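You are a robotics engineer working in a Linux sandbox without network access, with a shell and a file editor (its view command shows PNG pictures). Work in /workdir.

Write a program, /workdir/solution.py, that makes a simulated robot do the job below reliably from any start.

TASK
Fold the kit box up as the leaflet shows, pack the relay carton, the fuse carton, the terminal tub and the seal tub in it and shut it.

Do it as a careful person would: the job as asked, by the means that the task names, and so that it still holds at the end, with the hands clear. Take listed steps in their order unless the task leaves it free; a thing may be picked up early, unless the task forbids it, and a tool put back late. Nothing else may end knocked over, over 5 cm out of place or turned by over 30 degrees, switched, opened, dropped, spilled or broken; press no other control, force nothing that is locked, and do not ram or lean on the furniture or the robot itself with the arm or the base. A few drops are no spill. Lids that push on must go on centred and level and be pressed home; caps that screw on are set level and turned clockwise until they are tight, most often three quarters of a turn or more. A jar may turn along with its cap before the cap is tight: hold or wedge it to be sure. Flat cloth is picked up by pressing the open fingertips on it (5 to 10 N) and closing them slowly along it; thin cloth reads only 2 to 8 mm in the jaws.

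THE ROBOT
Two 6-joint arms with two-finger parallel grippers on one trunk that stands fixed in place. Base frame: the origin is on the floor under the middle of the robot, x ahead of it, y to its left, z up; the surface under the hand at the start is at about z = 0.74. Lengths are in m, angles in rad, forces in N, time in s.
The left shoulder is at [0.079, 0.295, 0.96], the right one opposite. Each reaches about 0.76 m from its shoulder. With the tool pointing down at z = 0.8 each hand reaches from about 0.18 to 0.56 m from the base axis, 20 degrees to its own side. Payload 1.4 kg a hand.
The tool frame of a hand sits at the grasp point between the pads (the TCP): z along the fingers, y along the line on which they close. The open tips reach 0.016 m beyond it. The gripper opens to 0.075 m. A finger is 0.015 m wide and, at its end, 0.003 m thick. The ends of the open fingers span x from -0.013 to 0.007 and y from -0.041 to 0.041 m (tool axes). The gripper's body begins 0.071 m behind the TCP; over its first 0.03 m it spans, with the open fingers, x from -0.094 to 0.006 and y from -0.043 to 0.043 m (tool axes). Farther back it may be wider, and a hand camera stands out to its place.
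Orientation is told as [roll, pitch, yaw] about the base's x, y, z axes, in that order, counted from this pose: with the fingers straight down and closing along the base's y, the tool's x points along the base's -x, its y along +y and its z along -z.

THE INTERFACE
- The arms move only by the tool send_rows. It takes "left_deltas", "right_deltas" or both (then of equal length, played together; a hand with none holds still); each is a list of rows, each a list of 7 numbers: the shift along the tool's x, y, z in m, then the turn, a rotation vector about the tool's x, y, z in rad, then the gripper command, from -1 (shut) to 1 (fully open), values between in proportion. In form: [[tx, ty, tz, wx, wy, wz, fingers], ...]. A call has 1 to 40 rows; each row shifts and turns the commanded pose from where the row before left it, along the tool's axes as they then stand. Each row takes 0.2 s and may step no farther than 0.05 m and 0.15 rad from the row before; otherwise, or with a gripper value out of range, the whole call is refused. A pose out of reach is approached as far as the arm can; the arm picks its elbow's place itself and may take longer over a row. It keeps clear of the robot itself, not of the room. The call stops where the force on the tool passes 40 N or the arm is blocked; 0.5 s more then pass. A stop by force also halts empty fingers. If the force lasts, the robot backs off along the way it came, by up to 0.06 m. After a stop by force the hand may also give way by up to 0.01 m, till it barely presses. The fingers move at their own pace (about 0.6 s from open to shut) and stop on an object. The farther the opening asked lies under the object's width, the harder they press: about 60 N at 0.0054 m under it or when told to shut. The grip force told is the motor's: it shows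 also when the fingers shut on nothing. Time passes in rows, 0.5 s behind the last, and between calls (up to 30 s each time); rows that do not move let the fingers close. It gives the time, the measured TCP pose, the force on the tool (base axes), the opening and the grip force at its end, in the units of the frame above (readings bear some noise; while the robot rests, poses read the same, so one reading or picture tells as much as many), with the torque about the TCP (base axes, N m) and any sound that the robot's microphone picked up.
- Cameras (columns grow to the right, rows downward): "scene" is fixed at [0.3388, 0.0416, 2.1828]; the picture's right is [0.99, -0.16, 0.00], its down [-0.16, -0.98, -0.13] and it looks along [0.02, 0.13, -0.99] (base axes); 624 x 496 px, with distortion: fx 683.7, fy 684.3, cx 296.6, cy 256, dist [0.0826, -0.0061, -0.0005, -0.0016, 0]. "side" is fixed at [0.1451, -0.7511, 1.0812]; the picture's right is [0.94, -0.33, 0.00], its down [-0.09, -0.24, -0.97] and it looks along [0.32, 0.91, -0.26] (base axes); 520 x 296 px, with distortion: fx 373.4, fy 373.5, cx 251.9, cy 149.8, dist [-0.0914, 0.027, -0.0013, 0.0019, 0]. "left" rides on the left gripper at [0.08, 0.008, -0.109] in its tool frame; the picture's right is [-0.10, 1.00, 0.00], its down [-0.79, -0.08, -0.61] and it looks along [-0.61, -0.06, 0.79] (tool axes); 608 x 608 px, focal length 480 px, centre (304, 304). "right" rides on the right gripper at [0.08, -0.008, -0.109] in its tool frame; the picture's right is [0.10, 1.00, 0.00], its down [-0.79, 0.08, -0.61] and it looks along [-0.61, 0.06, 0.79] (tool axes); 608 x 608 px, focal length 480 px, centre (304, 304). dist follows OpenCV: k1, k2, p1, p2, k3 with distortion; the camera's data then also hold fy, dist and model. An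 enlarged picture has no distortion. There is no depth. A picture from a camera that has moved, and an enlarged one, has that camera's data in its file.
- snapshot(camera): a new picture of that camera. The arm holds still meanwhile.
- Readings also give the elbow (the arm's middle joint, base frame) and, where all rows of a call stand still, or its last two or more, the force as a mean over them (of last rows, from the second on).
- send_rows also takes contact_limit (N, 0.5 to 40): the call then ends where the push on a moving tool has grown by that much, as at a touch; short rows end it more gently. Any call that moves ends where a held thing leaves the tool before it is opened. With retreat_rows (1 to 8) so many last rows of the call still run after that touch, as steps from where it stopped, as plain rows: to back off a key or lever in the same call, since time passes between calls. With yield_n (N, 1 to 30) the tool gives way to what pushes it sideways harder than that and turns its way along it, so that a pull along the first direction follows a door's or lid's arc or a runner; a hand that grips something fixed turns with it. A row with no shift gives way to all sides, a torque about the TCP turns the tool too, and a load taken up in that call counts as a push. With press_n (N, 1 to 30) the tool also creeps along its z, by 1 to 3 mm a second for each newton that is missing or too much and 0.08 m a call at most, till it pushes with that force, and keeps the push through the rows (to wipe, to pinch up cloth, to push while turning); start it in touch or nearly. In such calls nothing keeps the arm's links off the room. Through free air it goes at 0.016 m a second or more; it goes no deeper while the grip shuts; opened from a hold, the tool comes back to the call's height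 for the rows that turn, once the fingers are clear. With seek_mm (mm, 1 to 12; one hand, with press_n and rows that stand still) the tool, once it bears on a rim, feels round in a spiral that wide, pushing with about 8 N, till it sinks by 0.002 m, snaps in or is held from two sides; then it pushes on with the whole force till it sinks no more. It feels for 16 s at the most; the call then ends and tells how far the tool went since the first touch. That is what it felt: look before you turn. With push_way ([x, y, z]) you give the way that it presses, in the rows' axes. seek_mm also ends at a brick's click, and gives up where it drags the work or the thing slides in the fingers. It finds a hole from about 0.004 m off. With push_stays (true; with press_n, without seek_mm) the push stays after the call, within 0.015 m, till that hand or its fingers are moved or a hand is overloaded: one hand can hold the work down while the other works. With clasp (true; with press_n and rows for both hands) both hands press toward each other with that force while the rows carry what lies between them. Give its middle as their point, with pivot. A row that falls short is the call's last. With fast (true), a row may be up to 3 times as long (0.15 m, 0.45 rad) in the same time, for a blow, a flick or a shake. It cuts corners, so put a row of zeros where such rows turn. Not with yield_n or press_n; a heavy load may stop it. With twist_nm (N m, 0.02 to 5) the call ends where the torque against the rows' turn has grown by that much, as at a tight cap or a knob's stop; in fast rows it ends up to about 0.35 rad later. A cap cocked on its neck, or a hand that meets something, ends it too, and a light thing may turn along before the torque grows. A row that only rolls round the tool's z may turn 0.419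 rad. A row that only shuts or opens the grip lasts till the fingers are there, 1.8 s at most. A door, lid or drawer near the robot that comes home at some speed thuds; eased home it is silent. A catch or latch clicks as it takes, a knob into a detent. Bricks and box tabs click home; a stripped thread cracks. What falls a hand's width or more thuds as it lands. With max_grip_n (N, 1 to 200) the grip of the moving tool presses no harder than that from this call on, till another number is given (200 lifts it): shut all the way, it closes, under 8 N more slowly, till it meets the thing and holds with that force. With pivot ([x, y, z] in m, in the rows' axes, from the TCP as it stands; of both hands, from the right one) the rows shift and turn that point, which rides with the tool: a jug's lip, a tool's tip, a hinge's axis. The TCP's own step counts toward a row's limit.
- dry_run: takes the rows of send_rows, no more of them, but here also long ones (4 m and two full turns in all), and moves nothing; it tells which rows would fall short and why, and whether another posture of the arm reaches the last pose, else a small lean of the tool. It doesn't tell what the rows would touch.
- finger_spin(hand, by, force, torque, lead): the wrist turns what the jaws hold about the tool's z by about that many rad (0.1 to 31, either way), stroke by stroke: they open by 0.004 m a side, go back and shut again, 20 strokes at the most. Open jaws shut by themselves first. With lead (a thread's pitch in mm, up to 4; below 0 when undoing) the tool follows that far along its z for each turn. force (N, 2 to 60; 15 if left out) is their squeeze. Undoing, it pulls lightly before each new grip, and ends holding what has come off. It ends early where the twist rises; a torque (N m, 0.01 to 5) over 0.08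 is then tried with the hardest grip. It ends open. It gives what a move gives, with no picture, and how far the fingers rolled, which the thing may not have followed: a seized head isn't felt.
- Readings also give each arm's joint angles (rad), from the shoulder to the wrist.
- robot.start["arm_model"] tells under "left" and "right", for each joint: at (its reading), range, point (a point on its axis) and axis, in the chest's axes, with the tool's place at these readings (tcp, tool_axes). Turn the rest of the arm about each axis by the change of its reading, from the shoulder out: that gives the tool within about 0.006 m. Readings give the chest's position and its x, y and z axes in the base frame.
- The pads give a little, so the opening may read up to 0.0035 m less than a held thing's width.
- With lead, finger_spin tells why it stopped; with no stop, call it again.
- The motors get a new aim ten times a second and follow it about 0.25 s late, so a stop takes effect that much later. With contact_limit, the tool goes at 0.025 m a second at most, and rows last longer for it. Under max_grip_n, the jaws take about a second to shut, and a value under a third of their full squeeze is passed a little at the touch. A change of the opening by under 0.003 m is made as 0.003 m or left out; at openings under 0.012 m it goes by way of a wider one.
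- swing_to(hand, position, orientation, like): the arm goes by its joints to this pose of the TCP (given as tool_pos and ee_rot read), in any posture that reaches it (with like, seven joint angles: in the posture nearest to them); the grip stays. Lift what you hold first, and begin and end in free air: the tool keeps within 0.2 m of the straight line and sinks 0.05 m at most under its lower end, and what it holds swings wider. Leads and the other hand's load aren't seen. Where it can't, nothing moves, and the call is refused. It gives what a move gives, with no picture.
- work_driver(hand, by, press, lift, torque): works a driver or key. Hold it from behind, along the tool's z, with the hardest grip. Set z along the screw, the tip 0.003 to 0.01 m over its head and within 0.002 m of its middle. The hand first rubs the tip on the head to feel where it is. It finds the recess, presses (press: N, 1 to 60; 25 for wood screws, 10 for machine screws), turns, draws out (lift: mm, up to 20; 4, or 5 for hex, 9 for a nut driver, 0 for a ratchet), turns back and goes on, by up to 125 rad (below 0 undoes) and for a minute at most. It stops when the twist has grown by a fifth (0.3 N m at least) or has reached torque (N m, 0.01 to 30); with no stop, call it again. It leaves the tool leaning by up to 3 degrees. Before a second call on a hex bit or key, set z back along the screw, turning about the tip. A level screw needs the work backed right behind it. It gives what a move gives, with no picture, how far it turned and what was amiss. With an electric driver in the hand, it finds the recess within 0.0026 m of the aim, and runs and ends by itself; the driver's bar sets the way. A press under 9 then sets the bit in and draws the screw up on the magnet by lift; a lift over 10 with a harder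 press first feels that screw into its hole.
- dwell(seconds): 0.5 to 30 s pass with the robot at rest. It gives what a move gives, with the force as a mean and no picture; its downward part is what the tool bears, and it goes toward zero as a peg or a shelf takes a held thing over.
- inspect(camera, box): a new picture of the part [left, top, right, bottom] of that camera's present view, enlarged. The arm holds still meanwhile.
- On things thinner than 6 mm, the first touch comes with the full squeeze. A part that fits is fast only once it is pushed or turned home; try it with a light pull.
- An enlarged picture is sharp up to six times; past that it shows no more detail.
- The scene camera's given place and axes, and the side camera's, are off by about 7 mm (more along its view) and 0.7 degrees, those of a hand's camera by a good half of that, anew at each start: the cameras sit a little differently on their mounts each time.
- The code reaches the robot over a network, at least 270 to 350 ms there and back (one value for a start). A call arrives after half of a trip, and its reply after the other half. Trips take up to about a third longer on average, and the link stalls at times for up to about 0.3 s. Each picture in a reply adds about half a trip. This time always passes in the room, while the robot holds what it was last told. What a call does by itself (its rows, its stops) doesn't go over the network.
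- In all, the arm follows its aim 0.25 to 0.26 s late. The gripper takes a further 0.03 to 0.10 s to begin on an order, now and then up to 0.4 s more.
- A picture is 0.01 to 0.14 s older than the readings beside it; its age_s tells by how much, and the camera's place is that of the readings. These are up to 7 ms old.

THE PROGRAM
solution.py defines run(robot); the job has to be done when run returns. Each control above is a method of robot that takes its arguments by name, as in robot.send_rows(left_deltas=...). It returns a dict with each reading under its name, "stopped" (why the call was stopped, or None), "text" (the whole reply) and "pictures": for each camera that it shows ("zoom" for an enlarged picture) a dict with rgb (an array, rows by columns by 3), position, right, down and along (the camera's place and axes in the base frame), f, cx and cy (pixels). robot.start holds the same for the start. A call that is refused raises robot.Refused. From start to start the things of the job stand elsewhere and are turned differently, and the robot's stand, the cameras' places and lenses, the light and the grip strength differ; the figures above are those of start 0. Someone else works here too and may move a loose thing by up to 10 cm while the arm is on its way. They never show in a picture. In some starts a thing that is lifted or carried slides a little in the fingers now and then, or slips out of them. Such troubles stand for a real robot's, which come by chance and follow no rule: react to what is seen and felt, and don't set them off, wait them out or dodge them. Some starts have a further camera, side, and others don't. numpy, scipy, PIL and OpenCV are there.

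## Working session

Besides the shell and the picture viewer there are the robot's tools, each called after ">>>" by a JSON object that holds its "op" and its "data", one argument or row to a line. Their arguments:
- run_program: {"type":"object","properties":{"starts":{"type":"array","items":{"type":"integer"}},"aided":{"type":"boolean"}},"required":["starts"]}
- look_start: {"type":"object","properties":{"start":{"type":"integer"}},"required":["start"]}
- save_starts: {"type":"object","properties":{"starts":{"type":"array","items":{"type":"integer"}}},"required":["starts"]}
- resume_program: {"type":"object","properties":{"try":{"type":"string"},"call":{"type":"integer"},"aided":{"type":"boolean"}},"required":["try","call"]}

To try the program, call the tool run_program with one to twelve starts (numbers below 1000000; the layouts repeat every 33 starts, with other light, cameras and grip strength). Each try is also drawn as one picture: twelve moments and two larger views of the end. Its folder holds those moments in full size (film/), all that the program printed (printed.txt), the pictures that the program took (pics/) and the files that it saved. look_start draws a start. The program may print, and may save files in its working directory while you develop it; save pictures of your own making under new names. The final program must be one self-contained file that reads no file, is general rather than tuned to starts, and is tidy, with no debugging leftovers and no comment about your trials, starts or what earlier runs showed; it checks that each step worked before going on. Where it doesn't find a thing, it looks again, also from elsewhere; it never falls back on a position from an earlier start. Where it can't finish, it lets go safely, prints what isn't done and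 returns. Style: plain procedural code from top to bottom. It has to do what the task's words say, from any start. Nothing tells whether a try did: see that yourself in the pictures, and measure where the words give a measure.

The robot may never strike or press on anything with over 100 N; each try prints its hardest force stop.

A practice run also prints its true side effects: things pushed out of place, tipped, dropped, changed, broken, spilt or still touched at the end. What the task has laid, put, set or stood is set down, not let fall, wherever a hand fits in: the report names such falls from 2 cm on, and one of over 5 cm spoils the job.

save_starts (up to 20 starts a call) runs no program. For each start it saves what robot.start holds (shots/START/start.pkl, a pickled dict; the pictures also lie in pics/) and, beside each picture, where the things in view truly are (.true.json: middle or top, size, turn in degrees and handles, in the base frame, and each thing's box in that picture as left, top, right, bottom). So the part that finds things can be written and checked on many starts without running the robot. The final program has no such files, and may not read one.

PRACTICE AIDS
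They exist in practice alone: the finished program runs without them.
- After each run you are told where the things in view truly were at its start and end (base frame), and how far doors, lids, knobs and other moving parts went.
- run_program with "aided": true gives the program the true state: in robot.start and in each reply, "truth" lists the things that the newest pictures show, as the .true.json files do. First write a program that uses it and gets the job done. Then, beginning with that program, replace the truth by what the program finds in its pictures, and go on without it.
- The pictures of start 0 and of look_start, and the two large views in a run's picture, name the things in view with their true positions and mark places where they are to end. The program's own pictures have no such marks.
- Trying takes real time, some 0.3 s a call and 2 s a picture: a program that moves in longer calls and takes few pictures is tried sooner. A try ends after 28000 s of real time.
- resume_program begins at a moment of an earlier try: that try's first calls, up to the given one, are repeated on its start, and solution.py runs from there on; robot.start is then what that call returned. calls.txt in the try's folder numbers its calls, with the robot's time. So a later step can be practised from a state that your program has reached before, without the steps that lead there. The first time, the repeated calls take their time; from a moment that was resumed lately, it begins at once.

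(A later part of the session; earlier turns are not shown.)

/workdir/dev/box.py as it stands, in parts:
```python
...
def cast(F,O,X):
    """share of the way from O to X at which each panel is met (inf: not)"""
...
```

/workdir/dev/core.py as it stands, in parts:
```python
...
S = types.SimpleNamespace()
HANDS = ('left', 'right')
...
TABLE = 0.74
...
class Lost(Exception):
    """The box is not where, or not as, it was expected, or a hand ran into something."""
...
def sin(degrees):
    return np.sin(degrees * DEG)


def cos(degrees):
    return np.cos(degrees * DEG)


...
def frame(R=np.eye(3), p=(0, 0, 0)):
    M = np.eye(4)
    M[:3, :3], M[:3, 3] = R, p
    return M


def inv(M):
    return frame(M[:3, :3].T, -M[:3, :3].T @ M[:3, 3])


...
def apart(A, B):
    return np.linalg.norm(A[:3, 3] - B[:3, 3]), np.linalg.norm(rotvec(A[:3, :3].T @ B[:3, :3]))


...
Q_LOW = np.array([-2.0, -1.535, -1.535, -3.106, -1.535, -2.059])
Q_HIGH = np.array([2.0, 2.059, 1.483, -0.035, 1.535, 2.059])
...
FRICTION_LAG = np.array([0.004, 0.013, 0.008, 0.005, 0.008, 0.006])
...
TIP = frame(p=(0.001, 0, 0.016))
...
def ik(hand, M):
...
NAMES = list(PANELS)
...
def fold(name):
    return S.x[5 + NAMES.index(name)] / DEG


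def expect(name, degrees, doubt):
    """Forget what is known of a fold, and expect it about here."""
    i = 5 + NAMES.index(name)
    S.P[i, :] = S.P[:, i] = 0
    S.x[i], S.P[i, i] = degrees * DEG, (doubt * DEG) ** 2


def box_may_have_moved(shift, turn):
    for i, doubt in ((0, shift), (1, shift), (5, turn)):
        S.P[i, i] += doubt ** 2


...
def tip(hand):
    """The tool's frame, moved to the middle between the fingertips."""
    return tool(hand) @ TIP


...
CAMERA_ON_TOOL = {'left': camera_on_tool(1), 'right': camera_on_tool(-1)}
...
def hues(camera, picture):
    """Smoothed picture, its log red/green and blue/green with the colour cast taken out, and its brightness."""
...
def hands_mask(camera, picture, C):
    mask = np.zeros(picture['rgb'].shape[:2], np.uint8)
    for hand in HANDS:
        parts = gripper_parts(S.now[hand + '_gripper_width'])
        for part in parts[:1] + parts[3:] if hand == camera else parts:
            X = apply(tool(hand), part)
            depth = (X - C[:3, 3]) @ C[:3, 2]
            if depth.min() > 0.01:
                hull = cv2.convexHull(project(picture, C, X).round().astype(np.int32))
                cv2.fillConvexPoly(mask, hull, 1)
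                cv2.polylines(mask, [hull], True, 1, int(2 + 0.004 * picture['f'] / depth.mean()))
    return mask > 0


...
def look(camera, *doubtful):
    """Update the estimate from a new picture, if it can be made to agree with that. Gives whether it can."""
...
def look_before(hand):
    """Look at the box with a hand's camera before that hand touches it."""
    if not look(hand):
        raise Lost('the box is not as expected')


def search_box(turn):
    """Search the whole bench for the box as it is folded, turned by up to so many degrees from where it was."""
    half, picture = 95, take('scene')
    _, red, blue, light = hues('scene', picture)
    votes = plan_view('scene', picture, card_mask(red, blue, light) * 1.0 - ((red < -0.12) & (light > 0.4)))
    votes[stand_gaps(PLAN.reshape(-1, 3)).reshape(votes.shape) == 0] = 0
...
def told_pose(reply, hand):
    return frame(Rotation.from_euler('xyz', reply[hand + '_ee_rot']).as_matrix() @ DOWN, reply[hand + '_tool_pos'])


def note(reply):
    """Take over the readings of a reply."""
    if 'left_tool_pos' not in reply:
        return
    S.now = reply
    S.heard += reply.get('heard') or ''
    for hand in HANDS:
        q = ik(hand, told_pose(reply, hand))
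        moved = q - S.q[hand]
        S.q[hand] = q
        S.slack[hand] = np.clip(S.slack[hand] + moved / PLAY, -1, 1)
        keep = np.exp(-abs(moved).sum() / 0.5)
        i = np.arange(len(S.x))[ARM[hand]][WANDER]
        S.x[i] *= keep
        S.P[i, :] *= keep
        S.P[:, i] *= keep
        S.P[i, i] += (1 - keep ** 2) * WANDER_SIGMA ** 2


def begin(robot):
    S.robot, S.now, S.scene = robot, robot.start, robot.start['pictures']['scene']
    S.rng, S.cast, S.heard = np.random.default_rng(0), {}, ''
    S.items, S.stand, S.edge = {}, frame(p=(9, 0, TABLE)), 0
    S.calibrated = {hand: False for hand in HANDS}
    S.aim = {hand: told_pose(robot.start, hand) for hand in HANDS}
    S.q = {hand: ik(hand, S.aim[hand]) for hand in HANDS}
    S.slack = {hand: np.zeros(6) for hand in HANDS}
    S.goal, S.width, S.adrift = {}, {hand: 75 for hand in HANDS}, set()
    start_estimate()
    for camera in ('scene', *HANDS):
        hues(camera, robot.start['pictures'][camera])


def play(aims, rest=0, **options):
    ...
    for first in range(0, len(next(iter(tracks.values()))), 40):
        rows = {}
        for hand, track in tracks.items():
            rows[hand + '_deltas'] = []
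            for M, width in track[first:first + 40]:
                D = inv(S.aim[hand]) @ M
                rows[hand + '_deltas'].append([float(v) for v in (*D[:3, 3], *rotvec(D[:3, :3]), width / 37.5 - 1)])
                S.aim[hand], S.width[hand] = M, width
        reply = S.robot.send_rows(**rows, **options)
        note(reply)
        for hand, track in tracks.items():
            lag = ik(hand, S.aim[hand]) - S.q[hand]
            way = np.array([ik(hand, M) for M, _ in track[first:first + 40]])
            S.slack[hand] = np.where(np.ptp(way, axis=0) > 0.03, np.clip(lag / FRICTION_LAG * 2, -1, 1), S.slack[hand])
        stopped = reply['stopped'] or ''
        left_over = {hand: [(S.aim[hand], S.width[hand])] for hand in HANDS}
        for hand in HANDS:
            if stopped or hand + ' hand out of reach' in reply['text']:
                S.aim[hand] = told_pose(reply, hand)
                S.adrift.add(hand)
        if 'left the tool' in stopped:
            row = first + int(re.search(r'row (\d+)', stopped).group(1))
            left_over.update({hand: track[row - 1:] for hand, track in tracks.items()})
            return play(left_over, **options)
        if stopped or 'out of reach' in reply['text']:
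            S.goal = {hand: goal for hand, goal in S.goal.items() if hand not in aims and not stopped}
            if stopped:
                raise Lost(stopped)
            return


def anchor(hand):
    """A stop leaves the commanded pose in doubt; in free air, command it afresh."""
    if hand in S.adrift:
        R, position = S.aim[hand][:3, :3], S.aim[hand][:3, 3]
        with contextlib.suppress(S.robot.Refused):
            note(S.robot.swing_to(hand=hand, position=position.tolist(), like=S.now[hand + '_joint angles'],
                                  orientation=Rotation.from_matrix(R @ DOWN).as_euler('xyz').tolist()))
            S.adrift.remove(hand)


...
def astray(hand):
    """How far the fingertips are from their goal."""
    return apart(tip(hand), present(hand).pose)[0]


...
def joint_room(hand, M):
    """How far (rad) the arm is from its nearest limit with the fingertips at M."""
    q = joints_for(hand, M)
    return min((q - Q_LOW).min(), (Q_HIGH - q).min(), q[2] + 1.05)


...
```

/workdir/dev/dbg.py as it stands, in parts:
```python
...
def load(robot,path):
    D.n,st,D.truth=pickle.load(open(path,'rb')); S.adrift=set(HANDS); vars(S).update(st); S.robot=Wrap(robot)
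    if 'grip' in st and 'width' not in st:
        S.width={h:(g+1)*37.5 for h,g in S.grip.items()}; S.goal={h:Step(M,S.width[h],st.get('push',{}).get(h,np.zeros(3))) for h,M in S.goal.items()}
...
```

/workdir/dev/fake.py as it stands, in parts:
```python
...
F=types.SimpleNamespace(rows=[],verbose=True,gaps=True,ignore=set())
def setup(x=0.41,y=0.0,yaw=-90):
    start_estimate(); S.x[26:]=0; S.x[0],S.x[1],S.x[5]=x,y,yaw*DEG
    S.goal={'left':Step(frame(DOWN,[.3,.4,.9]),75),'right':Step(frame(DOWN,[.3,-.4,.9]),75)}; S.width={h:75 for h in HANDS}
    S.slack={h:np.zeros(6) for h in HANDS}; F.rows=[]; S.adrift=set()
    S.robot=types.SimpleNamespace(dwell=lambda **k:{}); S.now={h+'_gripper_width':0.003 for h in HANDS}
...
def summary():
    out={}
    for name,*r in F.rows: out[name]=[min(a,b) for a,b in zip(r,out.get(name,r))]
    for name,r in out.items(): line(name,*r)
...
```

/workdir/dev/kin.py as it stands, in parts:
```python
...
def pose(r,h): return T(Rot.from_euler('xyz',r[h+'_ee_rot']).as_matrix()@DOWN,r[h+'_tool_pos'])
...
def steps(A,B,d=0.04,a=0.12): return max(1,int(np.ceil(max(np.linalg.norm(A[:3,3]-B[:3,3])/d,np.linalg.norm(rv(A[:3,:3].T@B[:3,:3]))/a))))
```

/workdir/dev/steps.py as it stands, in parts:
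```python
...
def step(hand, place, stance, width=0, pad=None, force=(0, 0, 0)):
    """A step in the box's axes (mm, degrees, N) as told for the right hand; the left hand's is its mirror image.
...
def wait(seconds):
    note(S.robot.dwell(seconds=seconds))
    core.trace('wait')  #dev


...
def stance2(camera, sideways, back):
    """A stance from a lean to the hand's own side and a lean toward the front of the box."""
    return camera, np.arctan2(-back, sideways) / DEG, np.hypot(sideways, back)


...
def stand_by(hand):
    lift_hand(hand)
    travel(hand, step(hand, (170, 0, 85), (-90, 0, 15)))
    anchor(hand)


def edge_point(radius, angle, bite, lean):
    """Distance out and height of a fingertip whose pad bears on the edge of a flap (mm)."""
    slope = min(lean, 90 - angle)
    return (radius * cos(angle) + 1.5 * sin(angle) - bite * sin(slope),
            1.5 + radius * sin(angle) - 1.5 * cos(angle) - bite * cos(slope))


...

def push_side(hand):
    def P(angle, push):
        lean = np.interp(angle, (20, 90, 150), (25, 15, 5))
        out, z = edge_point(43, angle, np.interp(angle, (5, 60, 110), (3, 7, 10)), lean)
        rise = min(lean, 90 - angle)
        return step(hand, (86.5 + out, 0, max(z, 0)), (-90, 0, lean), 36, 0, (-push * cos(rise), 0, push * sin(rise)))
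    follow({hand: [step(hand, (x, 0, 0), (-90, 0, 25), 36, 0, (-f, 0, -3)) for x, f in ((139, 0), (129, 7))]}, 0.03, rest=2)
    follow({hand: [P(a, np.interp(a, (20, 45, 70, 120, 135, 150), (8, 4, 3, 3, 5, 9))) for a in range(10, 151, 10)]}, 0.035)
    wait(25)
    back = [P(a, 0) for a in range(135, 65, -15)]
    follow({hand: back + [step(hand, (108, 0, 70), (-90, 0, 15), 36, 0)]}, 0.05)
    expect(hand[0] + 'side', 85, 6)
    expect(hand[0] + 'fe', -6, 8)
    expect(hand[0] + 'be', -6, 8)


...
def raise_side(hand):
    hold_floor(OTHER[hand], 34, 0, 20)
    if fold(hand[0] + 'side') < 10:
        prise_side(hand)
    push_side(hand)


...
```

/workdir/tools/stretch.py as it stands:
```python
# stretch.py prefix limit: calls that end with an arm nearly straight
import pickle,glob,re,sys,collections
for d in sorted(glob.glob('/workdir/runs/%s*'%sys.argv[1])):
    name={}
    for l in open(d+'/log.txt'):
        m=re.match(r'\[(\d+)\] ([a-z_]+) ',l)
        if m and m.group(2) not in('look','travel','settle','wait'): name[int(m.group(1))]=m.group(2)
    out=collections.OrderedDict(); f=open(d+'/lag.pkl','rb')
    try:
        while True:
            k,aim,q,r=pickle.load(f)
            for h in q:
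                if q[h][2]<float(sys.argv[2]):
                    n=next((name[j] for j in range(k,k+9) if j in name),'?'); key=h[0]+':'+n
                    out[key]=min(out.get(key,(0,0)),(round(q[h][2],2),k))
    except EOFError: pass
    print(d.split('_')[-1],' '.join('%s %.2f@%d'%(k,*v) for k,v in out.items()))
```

View /workdir/view/t.png

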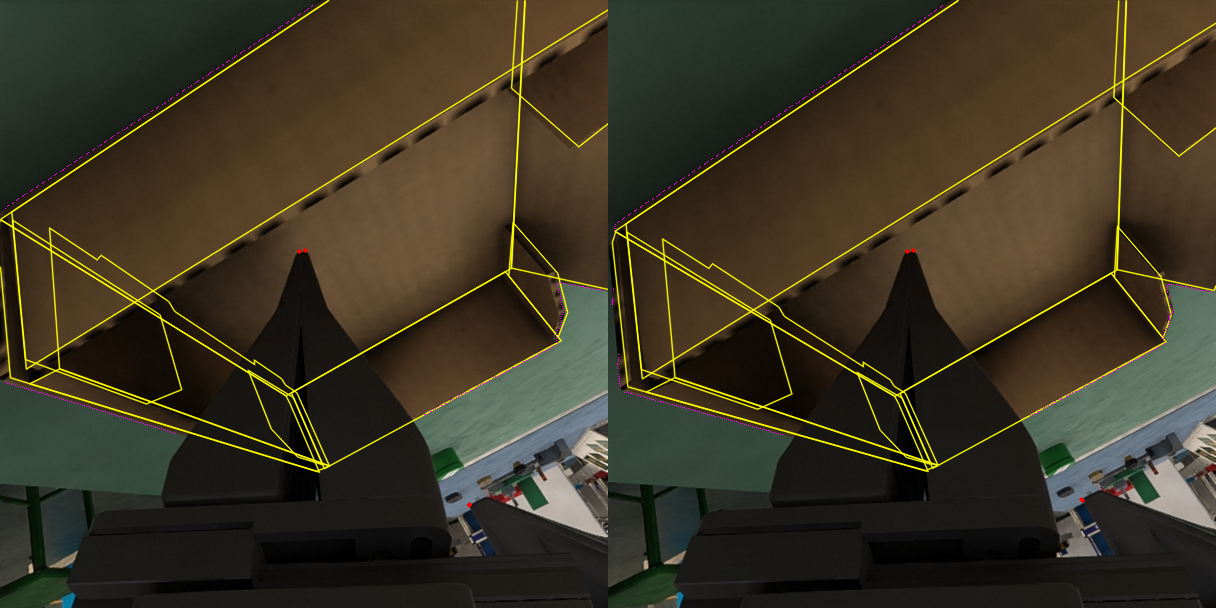

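```bash
cd /workdir; cat > /tmp/t129.py <<'E'
import sys,pickle,json,time,os; sys.path.insert(0,'/workdir/dev')
os.environ['OMP_NUM_THREADS']='1'; os.environ['OPENBLAS_NUM_THREADS']='1'
import core
from core import *
from PIL import Image
def pic(n):
    j=json.load(open('/workdir/runs/090_start129/pics/%s.json'%n)); j['rgb']=np.array(Image.open('/workdir/runs/090_start129/pics/%s.png'%n).convert('RGB')); return j
cam,p,a,kw,st,seen=pickle.load(open('/workdir/runs/091_start129/ov/348.pkl','rb'))
st0=pickle.load(open('/workdir/runs/091_start129/ov/346.pkl','rb'))[4]
q=pic('410_left'); z=pic('408_zoom'); core.take=lambda c:q; core.take_close=lambda *a:z
def one(ch):
    vars(S).update(pickle.loads(pickle.dumps(st0)))
    for k,v in ch.items(): expect(k,v,1.5)
    box_may_have_moved(0.006,0.04); s=core.look('scene','back'); f0=[round(fold(k)) for k in NAMES[1:]]
    u,_,v=np.linalg.svd(np.stack([q['right'],q['down'],q['along']],1)); S.q=dict(st['q']); S.now=st['now']; S.slack=st['slack']; S.q['left']=ik('left',frame(u@v,q['position'])@inv(CAMERA_ON_TOOL['left']))
    x,P=S.x.copy(),S.P.copy(); a=core.look('left'); b=None; t=time.time()
    if not a:
        S.x,S.P=x,P; b=core.look('left',*NAMES[1:])
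    return ch,'scene',s,f0,'hand',a,b,'%.0fs'%(time.time()-t),[round(fold(k)) for k in NAMES[1:]] if b else ''
import multiprocessing as mp
print(NAMES[1:])
with mp.Pool(2) as P:
    for r in P.map(one,[{},dict(back=30,lid=45),dict(back=65,lid=-5),dict(back=75,lid=-20),dict(lfe=60),dict(rfe=60),dict(lbe=70),dict(rbe=70),dict(rbe=110),dict(rside=80),dict(rside=100),dict(lside=80),dict(lside=100),dict(front=80),dict(front=100),dict(top=60),dict(inner=40),dict(rwing=30),dict(flap=30)],1): print(*r)
E
python /tmp/t129.py
```

```text
['rside', 'lside', 'rfe', 'lfe', 'rbe', 'lbe', 'front', 'top', 'inner', 'back', 'lid', 'rwing', 'lwing', 'flap']
{} scene True [89, 89, 90, 90, 89, 92, 90, 84, 95, 51, 19, 0, 0, 0] hand True None 0s 
{'back': 30, 'lid': 45} scene True [89, 89, 90, 90, 89, 92, 91, 84, 95, 29, 43, 0, 0, 0] hand True None 0s 
{'back': 65, 'lid': -5} scene True [89, 89, 90, 90, 89, 92, 90, 84, 95, 68, -2, 0, 0, 0] hand True None 0s 
{'back': 75, 'lid': -20} scene False [89, 89, 90, 90, 89, 92, 91, 84, 95, 75, -20, 0, 0, 0] hand True None 0s 
{'lfe': 60} scene True [89, 89, 90, 60, 89, 92, 90, 84, 95, 51, 19, 0, 0, 0] hand True None 0s 
{'rfe': 60} scene True [90, 92, 60, 90, 89, 93, 91, 84, 95, 51, 19, 0, 0, 0] hand True None 0s 
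{'lbe': 70} scene True [89, 89, 90, 90, 89, 70, 90, 84, 95, 51, 19, 0, 0, 0] hand True None 0s 
{'rbe': 70} scene True [89, 89, 90, 90, 70, 92, 90, 84, 95, 51, 19, 0, 0, 0] hand True None 0s 
{'rbe': 110} scene True [89, 89, 90, 90, 110, 92, 90, 84, 95, 51, 19, 0, 0, 0] hand True None 0s 
{'rside': 80} scene True [85, 89, 90, 90, 89, 92, 90, 84, 95, 51, 19, 0, 0, 0] hand True None 0s 
{'rside': 100} scene True [100, 89, 90, 90, 89, 92, 90, 84, 95, 51, 19, 0, 0, 0] hand True None 0s 
{'lside': 80} scene True [90, 92, 90, 90, 89, 93, 90, 84, 95, 51, 19, 0, 0, 0] hand True None 0s 
{'lside': 100} scene True [90, 92, 90, 90, 89, 93, 91, 84, 95, 51, 19, 0, 0, 0] hand True None 0s 
{'front': 80} scene True [89, 89, 90, 90, 89, 92, 80, 84, 95, 51, 19, 0, 0, 0] hand True None 0s 
{'front': 100} scene True [89, 89, 90, 90, 89, 92, 100, 84, 95, 51, 19, 0, 0, 0] hand True None 0s 
{'top': 60} scene True [89, 89, 90, 90, 89, 92, 90, 60, 95, 51, 19, 0, 0, 0] hand True None 0s 
{'inner': 40} scene True [89, 89, 90, 90, 89, 92, 90, 84, 40, 51, 19, 0, 0, 0] hand True None 0s 
{'rwing': 30} scene True [90, 92, 90, 90, 89, 93, 90, 84, 95, 49, 21, 29, 0, 0] hand True None 0s 
{'flap': 30} scene True [90, 92, 90, 90, 89, 93, 91, 84, 95, 52, 12, 0, 0, 24] hand True None 0s 
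```

```bash
cd /workdir; sed -n '/^def start_estimate/,/^def tool/p' dev/core.py; sed -n '/^def ik/,/^def push_torques/p' dev/core.py; grep -n "^WANDER\|^OFFSET\|^ARM\|^SLACK\|^LENS\|^SCENE\|^BOX" dev/core.py;  cat > /tmp/t129c.py <<'E'
import sys,pickle,json,glob; sys.path.insert(0,'/workdir/dev')
import core
from core import *
from PIL import Image
np.set_printoptions(precision=2,suppress=True)
S.cast={}
for f in sorted(glob.glob('/workdir/runs/090_start129/pics/*_left.json')):
    q=json.load(open(f)); q['rgb']=np.array(Image.open(f[:-4]+'png').convert('RGB'))
    for _ in range(3): hues('left',q)
    u,_,v=np.linalg.svd(np.stack([q['right'],q['down'],q['along']],1))
    print(f[-13:-5],np.array(S.cast['left']),ik('left',frame(u@v,q['position'])@inv(CAMERA_ON_TOOL['left'])))
E
python /tmp/t129c.py
```

```text
def start_estimate():
    mean, sigma = np.zeros(33), np.zeros(33)
    sigma[MOUNT] = [0.02, 0.02, 0.01, 0.01, 0.01, 0.005]
    sigma[OFFSET] = [0.02, 0.02, 0.02, 0.07, 0.04, 0.06]
    mean[SAG], sigma[SAG] = [0, 0.004, 0.008], [0.002, 0.003, 0.006]
    mean[SLACK], sigma[SLACK] = [0.003, 0.001, 0.001, 0.001, 0.002, 0.0015], 0.0012
    sigma[LENS] = [0.003] * 3 + [0.006] * 3
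    sigma[WANDER] = WANDER_SIGMA
    S.x = np.r_[0.4, 0, TABLE + CARD / 2, np.zeros(23), mean, mean]
    S.P = np.diag(np.r_[1, 1, 1e-4, 1e-3, 1e-3, 1, [0.003] * 14, [0.006] * 3 + [0.01] * 3, sigma, sigma] ** 2)


def box_pose(x=None):
    x = S.x if x is None else x
    return frame(rotmat([x[3], x[4], 0]) @ rz(x[5]), x[:3])


def fold(name):
    return S.x[5 + NAMES.index(name)] / DEG


def expect(name, degrees, doubt):
    """Forget what is known of a fold, and expect it about here."""
    i = 5 + NAMES.index(name)
    S.P[i, :] = S.P[:, i] = 0
    S.x[i], S.P[i, i] = degrees * DEG, (doubt * DEG) ** 2


def box_may_have_moved(shift, turn):
    for i, doubt in ((0, shift), (1, shift), (5, turn)):
        S.P[i, i] += doubt ** 2


def joint_errors(e, hand, q, slack):
    sag = np.r_[0, e[SAG], 0, 0] * weight_torques(hand, q)
    return e[OFFSET] + e[WANDER] + sag - e[SLACK] * slack


def mount(e):
    return frame(rotmat(e[MOUNT][3:]), e[MOUNT][:3])


def tool(hand, x=None):
def ik(hand, M):
    R6 = M[:3, :3] @ DOWN
    w = M[:3, 3] - R6 @ WRIST_TO_TCP - SHOULDER[hand]
    q1 = np.arctan2(w[1], w[0])
    L = rz(-q1) @ R6
    pitch, side, roll = np.arctan2(L[0, 2], L[2, 2]), np.arcsin(np.clip(L[1, 2], -1, 1)), -np.arctan2(L[1, 0], L[1, 1])
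    x, z = np.hypot(w[0], w[1]) - 0.02 + 0.074 * np.sin(pitch), w[2] + 0.074 * np.cos(pitch)
    d = np.hypot(x, z)
    q2 = np.arctan2(x, z) - np.arccos(np.clip((UPPER ** 2 + d * d - FORE ** 2) / (2 * UPPER * d), -1, 1))
    elbow = np.arccos(np.clip((UPPER ** 2 + FORE ** 2 - d * d) / (2 * UPPER * FORE), -1, 1))
    q3 = np.pi - elbow - np.arctan2(0.245, 0.06)
    return np.array([q1, q2, q3, pitch - q2 - q3, side, roll])


def push_torques(hand, q, force):
266:BOX, FOLDS, SCENE = slice(0, 6), slice(6, 20), slice(20, 26)
267:ARM = {'left': slice(26, 59), 'right': slice(59, 92)}
270:WANDER_SIGMA = 0.002
000_left [-0.01  0.   89.87] [-0.79  0.33 -0.03 -0.31 -0.   -0.78]
009_left [ -0.01   0.02 109.94] [-0.8   0.92 -0.73 -0.47  0.07 -0.29]
010_left [ -0.01   0.02 113.69] [-0.8   0.92 -0.73 -0.47  0.07 -0.29]
012_left [  0.     0.02 106.04] [-0.66  0.93 -0.48 -0.71  0.35 -0.85]
013_left [  0.     0.03 112.29] [-0.66  0.93 -0.48 -0.71  0.35 -0.85]
016_left [ -0.02   0.01 119.49] [-0.99  0.97 -0.7  -0.36 -0.14  0.45]
018_left [  0.02   0.03 115.46] [-0.59  0.8  -0.02 -1.14  0.5  -0.49]
049_left [-0.01 -0.   75.76] [-0.52  0.39  0.5  -0.73 -0.01  0.11]
118_left [-0.02 -0.01 96.08] [-0.6   0.8  -0.21 -0.58  0.01  0.63]
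126_left [-0.03 -0.   78.62] [-0.72  0.65  0.03 -0.68  0.01  0.52]
147_left [-0.01  0.01 91.36] [-0.63  1.07 -0.6  -0.75  0.15 -0.18]
169_left [ -0.01   0.01 112.46] [-0.76  0.93 -0.75 -0.43  0.08 -0.21]
172_left [ -0.     0.02 108.44] [-0.61  0.96 -0.53 -0.68  0.36 -0.81]
174_left [ -0.03   0.   102.83] [-0.93  0.98 -0.72 -0.35 -0.14  0.5 ]
190_left [  0.02   0.03 122.62] [-0.68  1.08 -0.46 -0.85  0.44 -0.51]
213_left [-0.02 -0.01 84.4 ] [-0.64  1.08 -0.51 -0.6   0.1  -0.42]
216_left [-0.03 -0.01 82.79] [-0.62  1.06 -0.49 -0.61  0.1  -0.41]
232_left [-0.    0.02 88.84] [-0.54  1.03 -0.4  -1.1   0.33 -0.4 ]
239_left [-0.04 -0.01 73.17] [-0.83  0.55  0.4  -1.08  0.28  1.72]
255_left [  0.02   0.03 100.54] [-0.67  1.08 -0.46 -0.85  0.44 -0.51]
274_left [ -0.03   0.   100.48] [-0.88  0.8  -0.36 -0.69 -0.04  0.74]
312_left [-0.03 -0.01 77.7 ] [-0.81  0.29  0.59 -1.3   0.21  0.66]
323_left [-0.04 -0.01 65.45] [-1.15  0.53  0.44 -1.46 -0.22  0.59]
372_left [-0.   -0.02 84.36] [-0.66  1.14 -0.85 -0.41 -0.07 -0.53]
410_left [-0.    0.01 73.78] [-0.75  0.53  0.57 -1.57  0.2   1.2 ]
424_left [  0.01   0.01 105.51] [-0.75  0.53  0.56 -1.57  0.19  1.19]
438_left [-0.01  0.01 74.08] [-0.74  0.53  0.58 -1.58  0.19  1.2 ]
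```

```bash
cd /workdir; cat > /tmp/ps.py <<'E'
import sys; sys.path.insert(0,'/workdir/dev')
from fake import *
np.set_printoptions(precision=2,suppress=True)
def P(hand,angle,push,back,y=0):
    lean = np.interp(angle, (20, 90, 150), (25, 15, 5)); b=back*np.interp(angle,(20,70),(0,1))
    out, z = edge_point(43, angle, np.interp(angle, (5, 60, 110), (3, 7, 10)), lean)
    rise = min(lean, 90 - angle)
    return step(hand, (86.5 + out, y, max(z, 0)), stance2(-90, lean, b), 36, 0, (-push * cos(rise), 0, push * sin(rise)))
for pl in [(0.437,-0.025,-92),(0.435,-0.04,-94),(0.4,-0.07,-98),(0.385,-0.12,-101),(0.368,-0.142,-102.6),(0.35,-0.17,-106.7),(0.33,-0.2,-110),(0.37,-0.2,-110)]:
    setup(*pl)
    for h in HANDS:
        out=[]
        for back in (0,10,15,20,25):
            qs=np.array([ik(h,P(h,a,0,back).pose@inv(TIP)) for a in range(10,151,10)])
            out.append('%d: q3 %.2f lim %.2f'%(back,qs[:,2].min(),min((qs-Q_LOW).min(),(Q_HIGH-qs).min())))
        print(pl,h[0],' | '.join(out))
E
python /tmp/ps.py; python tools/stretch.py 088 -0.8;  python tools/stretch.py 091 -0.8
```

```text
(0.437, -0.025, -92) l 0: q3 -0.60 lim 0.50 | 10: q3 -0.26 lim 0.81 | 15: q3 -0.13 lim 0.87 | 20: q3 -0.11 lim 0.87 | 25: q3 -0.11 lim 0.87
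(0.437, -0.025, -92) r 0: q3 -0.33 lim 0.64 | 10: q3 -0.05 lim 0.91 | 15: q3 0.05 lim 0.93 | 20: q3 0.05 lim 0.93 | 25: q3 0.05 lim 0.93
(0.435, -0.04, -94) l 0: q3 -0.71 lim 0.45 | 10: q3 -0.33 lim 0.78 | 15: q3 -0.19 lim 0.84 | 20: q3 -0.18 lim 0.84 | 25: q3 -0.18 lim 0.84
(0.435, -0.04, -94) r 0: q3 -0.25 lim 0.68 | 10: q3 0.01 lim 0.94 | 15: q3 0.12 lim 0.96 | 20: q3 0.12 lim 0.96 | 25: q3 0.12 lim 0.91
(0.4, -0.07, -98) l 0: q3 -0.65 lim 0.48 | 10: q3 -0.30 lim 0.80 | 15: q3 -0.16 lim 0.87 | 20: q3 -0.12 lim 0.87 | 25: q3 -0.12 lim 0.87
(0.4, -0.07, -98) r 0: q3 0.08 lim 0.83 | 10: q3 0.29 lim 0.97 | 15: q3 0.39 lim 0.87 | 20: q3 0.40 lim 0.77 | 25: q3 0.40 lim 0.68
(0.385, -0.12, -101) l 0: q3 -1.07 lim 0.27 | 10: q3 -0.53 lim 0.68 | 15: q3 -0.36 lim 0.83 | 20: q3 -0.25 lim 0.83 | 25: q3 -0.25 lim 0.83
(0.385, -0.12, -101) r 0: q3 0.28 lim 0.92 | 10: q3 0.48 lim 0.83 | 15: q3 0.52 lim 0.73 | 20: q3 0.52 lim 0.64 | 25: q3 0.52 lim 0.54
(0.368, -0.142, -102.6) l 0: q3 -1.33 lim 0.15 | 10: q3 -0.59 lim 0.65 | 15: q3 -0.42 lim 0.80 | 20: q3 -0.27 lim 0.84 | 25: q3 -0.27 lim 0.84
(0.368, -0.142, -102.6) r 0: q3 0.41 lim 0.87 | 10: q3 0.59 lim 0.73 | 15: q3 0.61 lim 0.64 | 20: q3 0.61 lim 0.54 | 25: q3 0.61 lim 0.45
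(0.35, -0.17, -106.7) l 0: q3 -1.33 lim 0.15 | 10: q3 -0.77 lim 0.56 | 15: q3 -0.55 lim 0.74 | 20: q3 -0.40 lim 0.77 | 25: q3 -0.40 lim 0.77
(0.35, -0.17, -106.7) r 0: q3 0.55 lim 0.75 | 10: q3 0.72 lim 0.61 | 15: q3 0.73 lim 0.52 | 20: q3 0.73 lim 0.43 | 25: q3 0.73 lim 0.34
(0.33, -0.2, -110) l 0: q3 -1.33 lim 0.15 | 10: q3 -1.06 lim 0.42 | 15: q3 -0.73 lim 0.65 | 20: q3 -0.53 lim 0.71 | 25: q3 -0.53 lim 0.71
(0.33, -0.2, -110) r 0: q3 0.68 lim 0.67 | 10: q3 0.81 lim 0.51 | 15: q3 0.81 lim 0.42 | 20: q3 0.81 lim 0.33 | 25: q3 0.81 lim 0.24
(0.37, -0.2, -110) l 0: q3 -1.33 lim 0.15 | 10: q3 -1.33 lim 0.20 | 15: q3 -1.23 lim 0.30 | 20: q3 -0.96 lim 0.47 | 25: q3 -0.96 lim 0.47
(0.37, -0.2, -110) r 0: q3 0.49 lim 0.83 | 10: q3 0.65 lim 0.68 | 15: q3 0.65 lim 0.58 | 20: q3 0.65 lim 0.49 | 25: q3 0.65 lim 0.39
start55 l:push_side -1.26@162 l:lift_hand -0.90@226 l:raise_front -0.90@228 l:hold_floor -0.86@250 l:take_wall -1.33@304 l:raise_lid -1.33@306
start57 l:push_side -0.92@156
start59 
start66 r:raise_front -0.81@223
start67 
start68 
start69 
start70 l:push_side -1.26@153 l:take_wall -1.11@278 l:raise_lid -1.05@282
start72 l:carry_blank -1.00@122
start85 r:raise_front -0.80@241
start86 
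start87 l:push_side -1.05@207 l:take_wall -1.29@396 l:release -1.30@378 l:lift_hand -1.14@351 l:raise_lid -1.20@400
start120 r:put -0.86@45 l:push_side -1.27@167
start129 l:push_side -1.16@180 l:take_wall -0.84@311 l:raise_lid -0.86@315
```

```bash
cd /workdir; cp -r dev /tmp/dev_091; python - <<'E'
import re
def sub(f,a,b):
    s=open(f).read(); assert s.count(a)==1,(f,a,s.count(a)); open(f,'w').write(s.replace(a,b))
c='dev/core.py'
sub(c,'''    """Take over the readings of a reply."""''','''    """Take over the readings of a reply. A stop makes the measured pose the commanded one."""''')
sub(c,'''    for hand in HANDS:
        q = ik(hand, told_pose(reply, hand))
        moved''','''    for hand in HANDS:
        if reply.get('stopped') or hand + ' hand out of reach' in reply['text']:
            S.aim[hand] = told_pose(reply, hand)
            S.adrift.add(hand)
        q = ik(hand, told_pose(reply, hand))
        moved''')
sub(c,'''        reply = S.robot.send_rows(**rows, **options)
        note(reply)
        for hand, track in tracks.items():
            lag = ik(hand, S.aim[hand]) - S.q[hand]
            way = np.array([ik(hand, M) for M, _ in track[first:first + 40]])
            S.slack[hand] = np.where(np.ptp(way, axis=0) > 0.03, np.clip(lag / FRICTION_LAG * 2, -1, 1), S.slack[hand])
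        stopped = reply['stopped'] or ''
        left_over = {hand: [(S.aim[hand], S.width[hand])] for hand in HANDS}
        for hand in HANDS:
            if stopped or hand + ' hand out of reach' in reply['text']:
                S.aim[hand] = told_pose(reply, hand)
                S.adrift.add(hand)
''','''        left_over = {hand: [(S.aim[hand], S.width[hand])] for hand in HANDS}
        reply = S.robot.send_rows(**rows, **options)
        note(reply)
        for hand, track in tracks.items():
            way = np.array([ik(hand, M) for M, _ in track[first:first + 40]])
            lag = way[-1] - S.q[hand]
            S.slack[hand] = np.where(np.ptp(way, axis=0) > 0.03, np.clip(lag / FRICTION_LAG * 2, -1, 1), S.slack[hand])
        stopped = reply['stopped'] or ''
''')
sub(c,'''    if hand in S.adrift:
        R, position''','''    if hand in S.adrift or astray(hand) > 0.02:
        R, position''')
sub(c,"S.adrift.remove(hand)","S.adrift.discard(hand)")
sub(c,'''    """Look at the box with a hand's camera before that hand touches it."""
    if not look(hand):
        raise Lost('the box is not as expected')
''','''    """Look at the box with a hand's camera before that hand touches it.

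    After a vain look the box is found afresh from above. If that leads the hand to the same spot, every fold is
    doubted; and if the picture still tells nothing, the view from above has to do.
    """
    again = apart(tip(hand), S.vain_spot)[0] < 0.01
    if not look(hand, *NAMES[1:] * int(again)) and not again:
        S.vain_spot = tip(hand)
        raise Lost('the box is not as expected')
''')
sub(c,"    S.items, S.stand, S.edge = {}, frame(p=(9, 0, TABLE)), 0\n","    S.items, S.stand, S.edge, S.vain_spot = {}, frame(p=(9, 0, TABLE)), 0, frame()\n")
s='dev/steps.py'
sub(s,'''    note(S.robot.dwell(seconds=seconds))
''','''    reply = S.robot.dwell(seconds=seconds)
    note(reply)
    if reply.get('stopped'):
        raise Lost(reply['stopped'])
''')
sub(s,'''def push_side(hand):
    def P(angle, push):
        lean = np.interp(angle, (20, 90, 150), (25, 15, 5))
        out, z = edge_point(43, angle, np.interp(angle, (5, 60, 110), (3, 7, 10)), lean)
        rise = min(lean, 90 - angle)
        return step(hand, (86.5 + out, 0, max(z, 0)), (-90, 0, lean), 36, 0, (-push * cos(rise), 0, push * sin(rise)))
''','''def push_side(hand):
    """Bend a side wall well past upright and hold it there. Where the arm would be stretched, the hand leans toward the robot."""
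    stretched = joint_room(hand, step(hand, (50, 0, 20), (-90, 0, 5), 36, 0).pose) < 0.35

    def P(angle, push):
        lean = np.interp(angle, (20, 90, 150), (25, 15, 5))
        out, z = edge_point(43, angle, np.interp(angle, (5, 60, 110), (3, 7, 10)), lean)
        rise, stance = min(lean, 90 - angle), stance2(-90, lean, stretched * np.interp(angle, (20, 110), (0, 18)))
        return step(hand, (86.5 + out, 0, max(z, 0)), stance, 36, 0, (-push * cos(rise), 0, push * sin(rise)))
''')
E
sed -i "s/S.adrift=set(HANDS); vars(S).update(st)/S.adrift=set(HANDS); S.vain_spot=frame(); vars(S).update(st)/" dev/dbg.py
cat > /tmp/ps2.py <<'E'
import sys; sys.path.insert(0,'/workdir/dev')
from fake import *
F.ignore={'rside','lside','rfe','lfe','rbe','lbe'}
for pl in [(0.437,-0.025,-92),(0.435,-0.04,-94),(0.385,-0.12,-101),(0.368,-0.142,-102.6),(0.33,-0.2,-110)]:
    setup(*pl); F.verbose=False; stand_by('left'); stand_by('right'); F.rows=[]; raise_side('left'); print(pl); summary()
E
python /tmp/ps2.py; cat dev/go.py; grep -n "'text'\]" dev/*.py | cut -c1-140
```

```text
(0.437, -0.025, -92)
hold_floor     j 0.68 r4@0 gap 186 body/body@0 x 332 cam z 57 body 
prise_side     j 0.51 l4@0 gap 65 CMD finger/nose@0 x 340 cam z 81 body 
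push_side      j 0.49 l3@14 gap 26 nose/nose@14 x 337 cam z 66 body 
(0.435, -0.04, -94)
hold_floor     j 0.71 r4@0 gap 186 body/body@0 x 326 cam z 57 body 
prise_side     j 0.47 l4@0 gap 63 CMD finger/nose@0 x 342 cam z 81 body 
push_side      j 0.55 l4@5 gap 36 finger/body@14 x 294 cam z 66 body 
(0.385, -0.12, -101)
hold_floor     j 0.82 r4@0 gap 186 body/body@0 x 263 cam z 57 body 
prise_side     j 0.40 l4@12 gap 59 CMD finger/nose@0 x 306 cam z 81 body 
push_side      j 0.51 l4@5 gap 36 finger/body@14 x 250 cam z 66 body 
(0.368, -0.142, -102.6)
hold_floor     j 0.84 r4@0 gap 186 body/body@0 x 243 cam z 57 body 
prise_side     j 0.38 l4@12 gap 58 CMD finger/body@1 x 292 cam z 81 body 
push_side      j 0.50 l4@5 gap 36 finger/body@14 x 235 cam z 66 body 
(0.33, -0.2, -110)
hold_floor     j 0.62 r3@1 gap 186 body/body@0 x 193 cam z 57 body 
prise_side     j -0.29 l3@12 gap 52 CMD finger/body@5 x 271 cam z 81 body 
push_side      j 0.08 l3@5 gap 35 CMD nose/wrist@14 x 206 cam z 66 body 
"""development driver: stages with checkpoints"""
from dbg import *
import dbg, main, traceback, glob, subprocess
def find_ck(robot):
    t=robot.start['clock']
    out=subprocess.run('grep -H CHECKPOINT /workdir/runs/0[6-9]*/log.txt /workdir/runs/[1-9]*/log.txt',shell=True,capture_output=True,text=True).stdout
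    best=None
    for l in out.splitlines():
        w=l.split(); 
        if abs(float(w[w.index('clock')+1])-t)<4:
            p=os.path.dirname(l.split(':')[0])+'/ck_%s.pkl'%w[2]; st=pickle.load(open(p,'rb'))[1]
            if 'left_tool_pos' not in robot.start or np.allclose(st['now']['left_tool_pos'],robot.start['left_tool_pos'],atol=1e-3): best=p,w[2]
    return best
def go(robot,last=None,first=None,ck=None):
    names=[f.__name__ for _,f in main.STAGES]; k=0
    if ck: load(robot,glob.glob('/workdir/runs/'+ck)[0]); k=names.index(first)
    elif robot.start['clock']>1:
        p,name=find_ck(robot); load(robot,p); k=names.index(first or name)+(first is None); log('FROM',p)
    else: begin(Wrap(robot))
    try:
        for _,f in main.STAGES[k:names.index(last)+1 if last else 99]:
            main.carry_out(f); log('STAGE',f.__name__,status([])); save(f.__name__)
        print('done',status([]))
    except Unfinished as e: log('UNFINISHED',e); print('UNFINISHED',e); release(*HANDS); withdraw(*HANDS)
    except Exception: log('CRASH',traceback.format_exc()); print('CRASH',traceback.format_exc()[-300:])
dev/core.py:741:        if reply.get('stopped') or hand + ' hand out of reach' in reply['text']:
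dev/core.py:802:        if stopped or 'out of reach' in reply['text']:
dev/dbg.py:20:            ex=[l for l in r['text'].split('\n') if not l.startswith(('clock','stops so far','stopped in row','left_','right_'
dev/dbg.py:22:            if k=='send_rows' and 'out of reach' in r['text'] and D.strict: raise SystemExit('short')
```

```bash
cd /workdir; ls shots/14/ shots/14/pics 2>/dev/null | head -20; cat tools/plantest2.py; sed -n '/^def survey/,/^def evidence/p' dev/core.py
```

```text
shots/14/:
pics
start.pkl

shots/14/pics:
000_left.json
000_left.png
000_left.true.json
000_right.json
000_right.png
000_right.true.json
000_scene.json
000_scene.png
000_scene.true.json
000_side.json
000_side.png
000_side.true.json
import sys; sys.path.insert(0,'/workdir/dev'); sys.path.insert(0,'/workdir/tools')
import fake
from fake import *
import fitpose, moves, items, time
from moves import *
F.verbose=False; F.gaps=False
msgs=[]; core.trace=lambda t:msgs.append(t)
rng=np.random.default_rng(1)
def pz(B): return B[0,3],B[1,3],yaw_of(B)
for s,L in fitpose.LAY.items():
  if len(sys.argv)>2 and str(s) not in sys.argv[2:]: continue
  for rep in range(int(sys.argv[1])):
    b=L['things']['kit box']; e=rng.normal(0,.008,2)*(rep>0); setup(*(b['centre'][:2]+e),b['yaw']); S.stand,S.edge=shifted(L['stand'],np.r_[e+rng.normal(0,.01,2)*(rep>0),0]),L['edge']+e[0]
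    B=best_place('sides'); st=[]; t=time.time()
    try:
        for k in range(10):
            if is_at(B): break
            F.rows=[]; carry_blank(way_to(B)); st.append(msgs[-1].split(' [')[0][6:].replace(' of ','/')+('s' if '129' in msgs[-1] else 'e')+'j%.2f'%min(r[1][0] for r in F.rows[2:]))
            S.x[:2]+=rng.normal(0,.004,2)*(rep>0)
    except Unfinished: st.append('STUCK (%.2f %.2f %.0f)'%pz(box_place()))
    print(s,*st,'%.0fs'%(time.time()-t))
def survey(picture):
    """Find the bench's front edge and the foot of the leaflet's stand."""
    _, red, blue, light = hues('scene', picture)
    X = PLAN

    def plan(mask):
        return (plan_view('scene', picture, mask) > 0.5).astype(np.uint8)
    share = plan(bench_mask(red, blue, light) & (light > 0.65))[20:-20].mean(0)
    rise = np.convolve(np.minimum(share, 0.6 * share.max()), [1] * 13 + [-1] * 13, 'same') * (abs(X[0, :, 0] - 0.23) < 0.22)
    S.edge = X[0, rise.argmax(), 0] - CELL / 2
    pale = plan((abs(red - 0.05) < 0.14) & (blue > -0.25) & (light > 1.0)) * ((X[..., 0] > 0.38) & (abs(X[..., 1]) < 0.45))
    pale = cv2.morphologyEx(cv2.morphologyEx(pale, cv2.MORPH_CLOSE, np.ones((3, 3))), cv2.MORPH_OPEN, np.ones((3, 3)))
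    count, labels, stats, _ = cv2.connectedComponentsWithStats(pale)
    if count > 1 and stats[1:, cv2.CC_STAT_AREA].max() > 700:
        board = X[labels == 1 + stats[1:, cv2.CC_STAT_AREA].argmax()]
        turns = np.arange(-40, 41) * DEG
        depths = [board @ rz(turn)[:, 0] for turn in turns]
        R = rz(turns[np.argmax([(depth < depth.min() + 0.012).sum() for depth in depths])])
        behind, along = (board @ R)[:, :2].T
        S.stand = frame(R, R @ [behind.min(), along[behind < behind.min() + 0.035].min(), TABLE])


def stand_gaps(points):
    """How far points are from the leaflet's stand, whose board leans back from its foot."""
    behind, along, up = apply(inv(S.stand), points).T
    return np.hypot(np.maximum(-along, 0), np.maximum(0.45 * up - 0.89 * behind, 0))


def evidence(camera, picture):
```

>>> {"op": "look_start", "data": {
  "start": 14
}}

```text
clock: 0.0
left_tool_pos: [0.2743, -0.009, 0.9546]
left_ee_rot: [-0.003, -0.014, -0.006]
left_wrist_force: [0.0, 0.2, -0.8]
left_ft_torque: [-0.04, -0.01, 0.03]
left_gripper_width: 0.0749
left_finger_force: 0.0
left_joint angles: [0.878, 0.506, 0.0, 1.286, 1.337, 1.58, 0.873]
left_elbow: [0.155, 0.1859, 1.191]
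right_tool_pos: [0.3175, -0.3576, 1.0026]
right_ee_rot: [-0.01, -0.003, 0.011]
right_wrist_force: [-1.7, -0.8, 0.8]
right_ft_torque: [-0.01, 0.0, 0.01]
right_gripper_width: 0.0749
right_finger_force: 0.0
right_joint angles: [-0.182, 0.129, 0.0, 1.597, 1.408, 1.581, -0.192]
right_elbow: [0.113, -0.3101, 1.2218]
chest position: [0.0001, 0.0, 0.9599]
chest axes: [[1.0, -0.0004, 0.0], [0.0004, 1.0, 0.0], [0.0, 0.0, 1.0]]
pictures: runs/092_start14/pics/000_scene.png, runs/092_start14/pics/000_right.png, runs/092_start14/pics/000_left.png, runs/092_start14/pics/000_side.png
```

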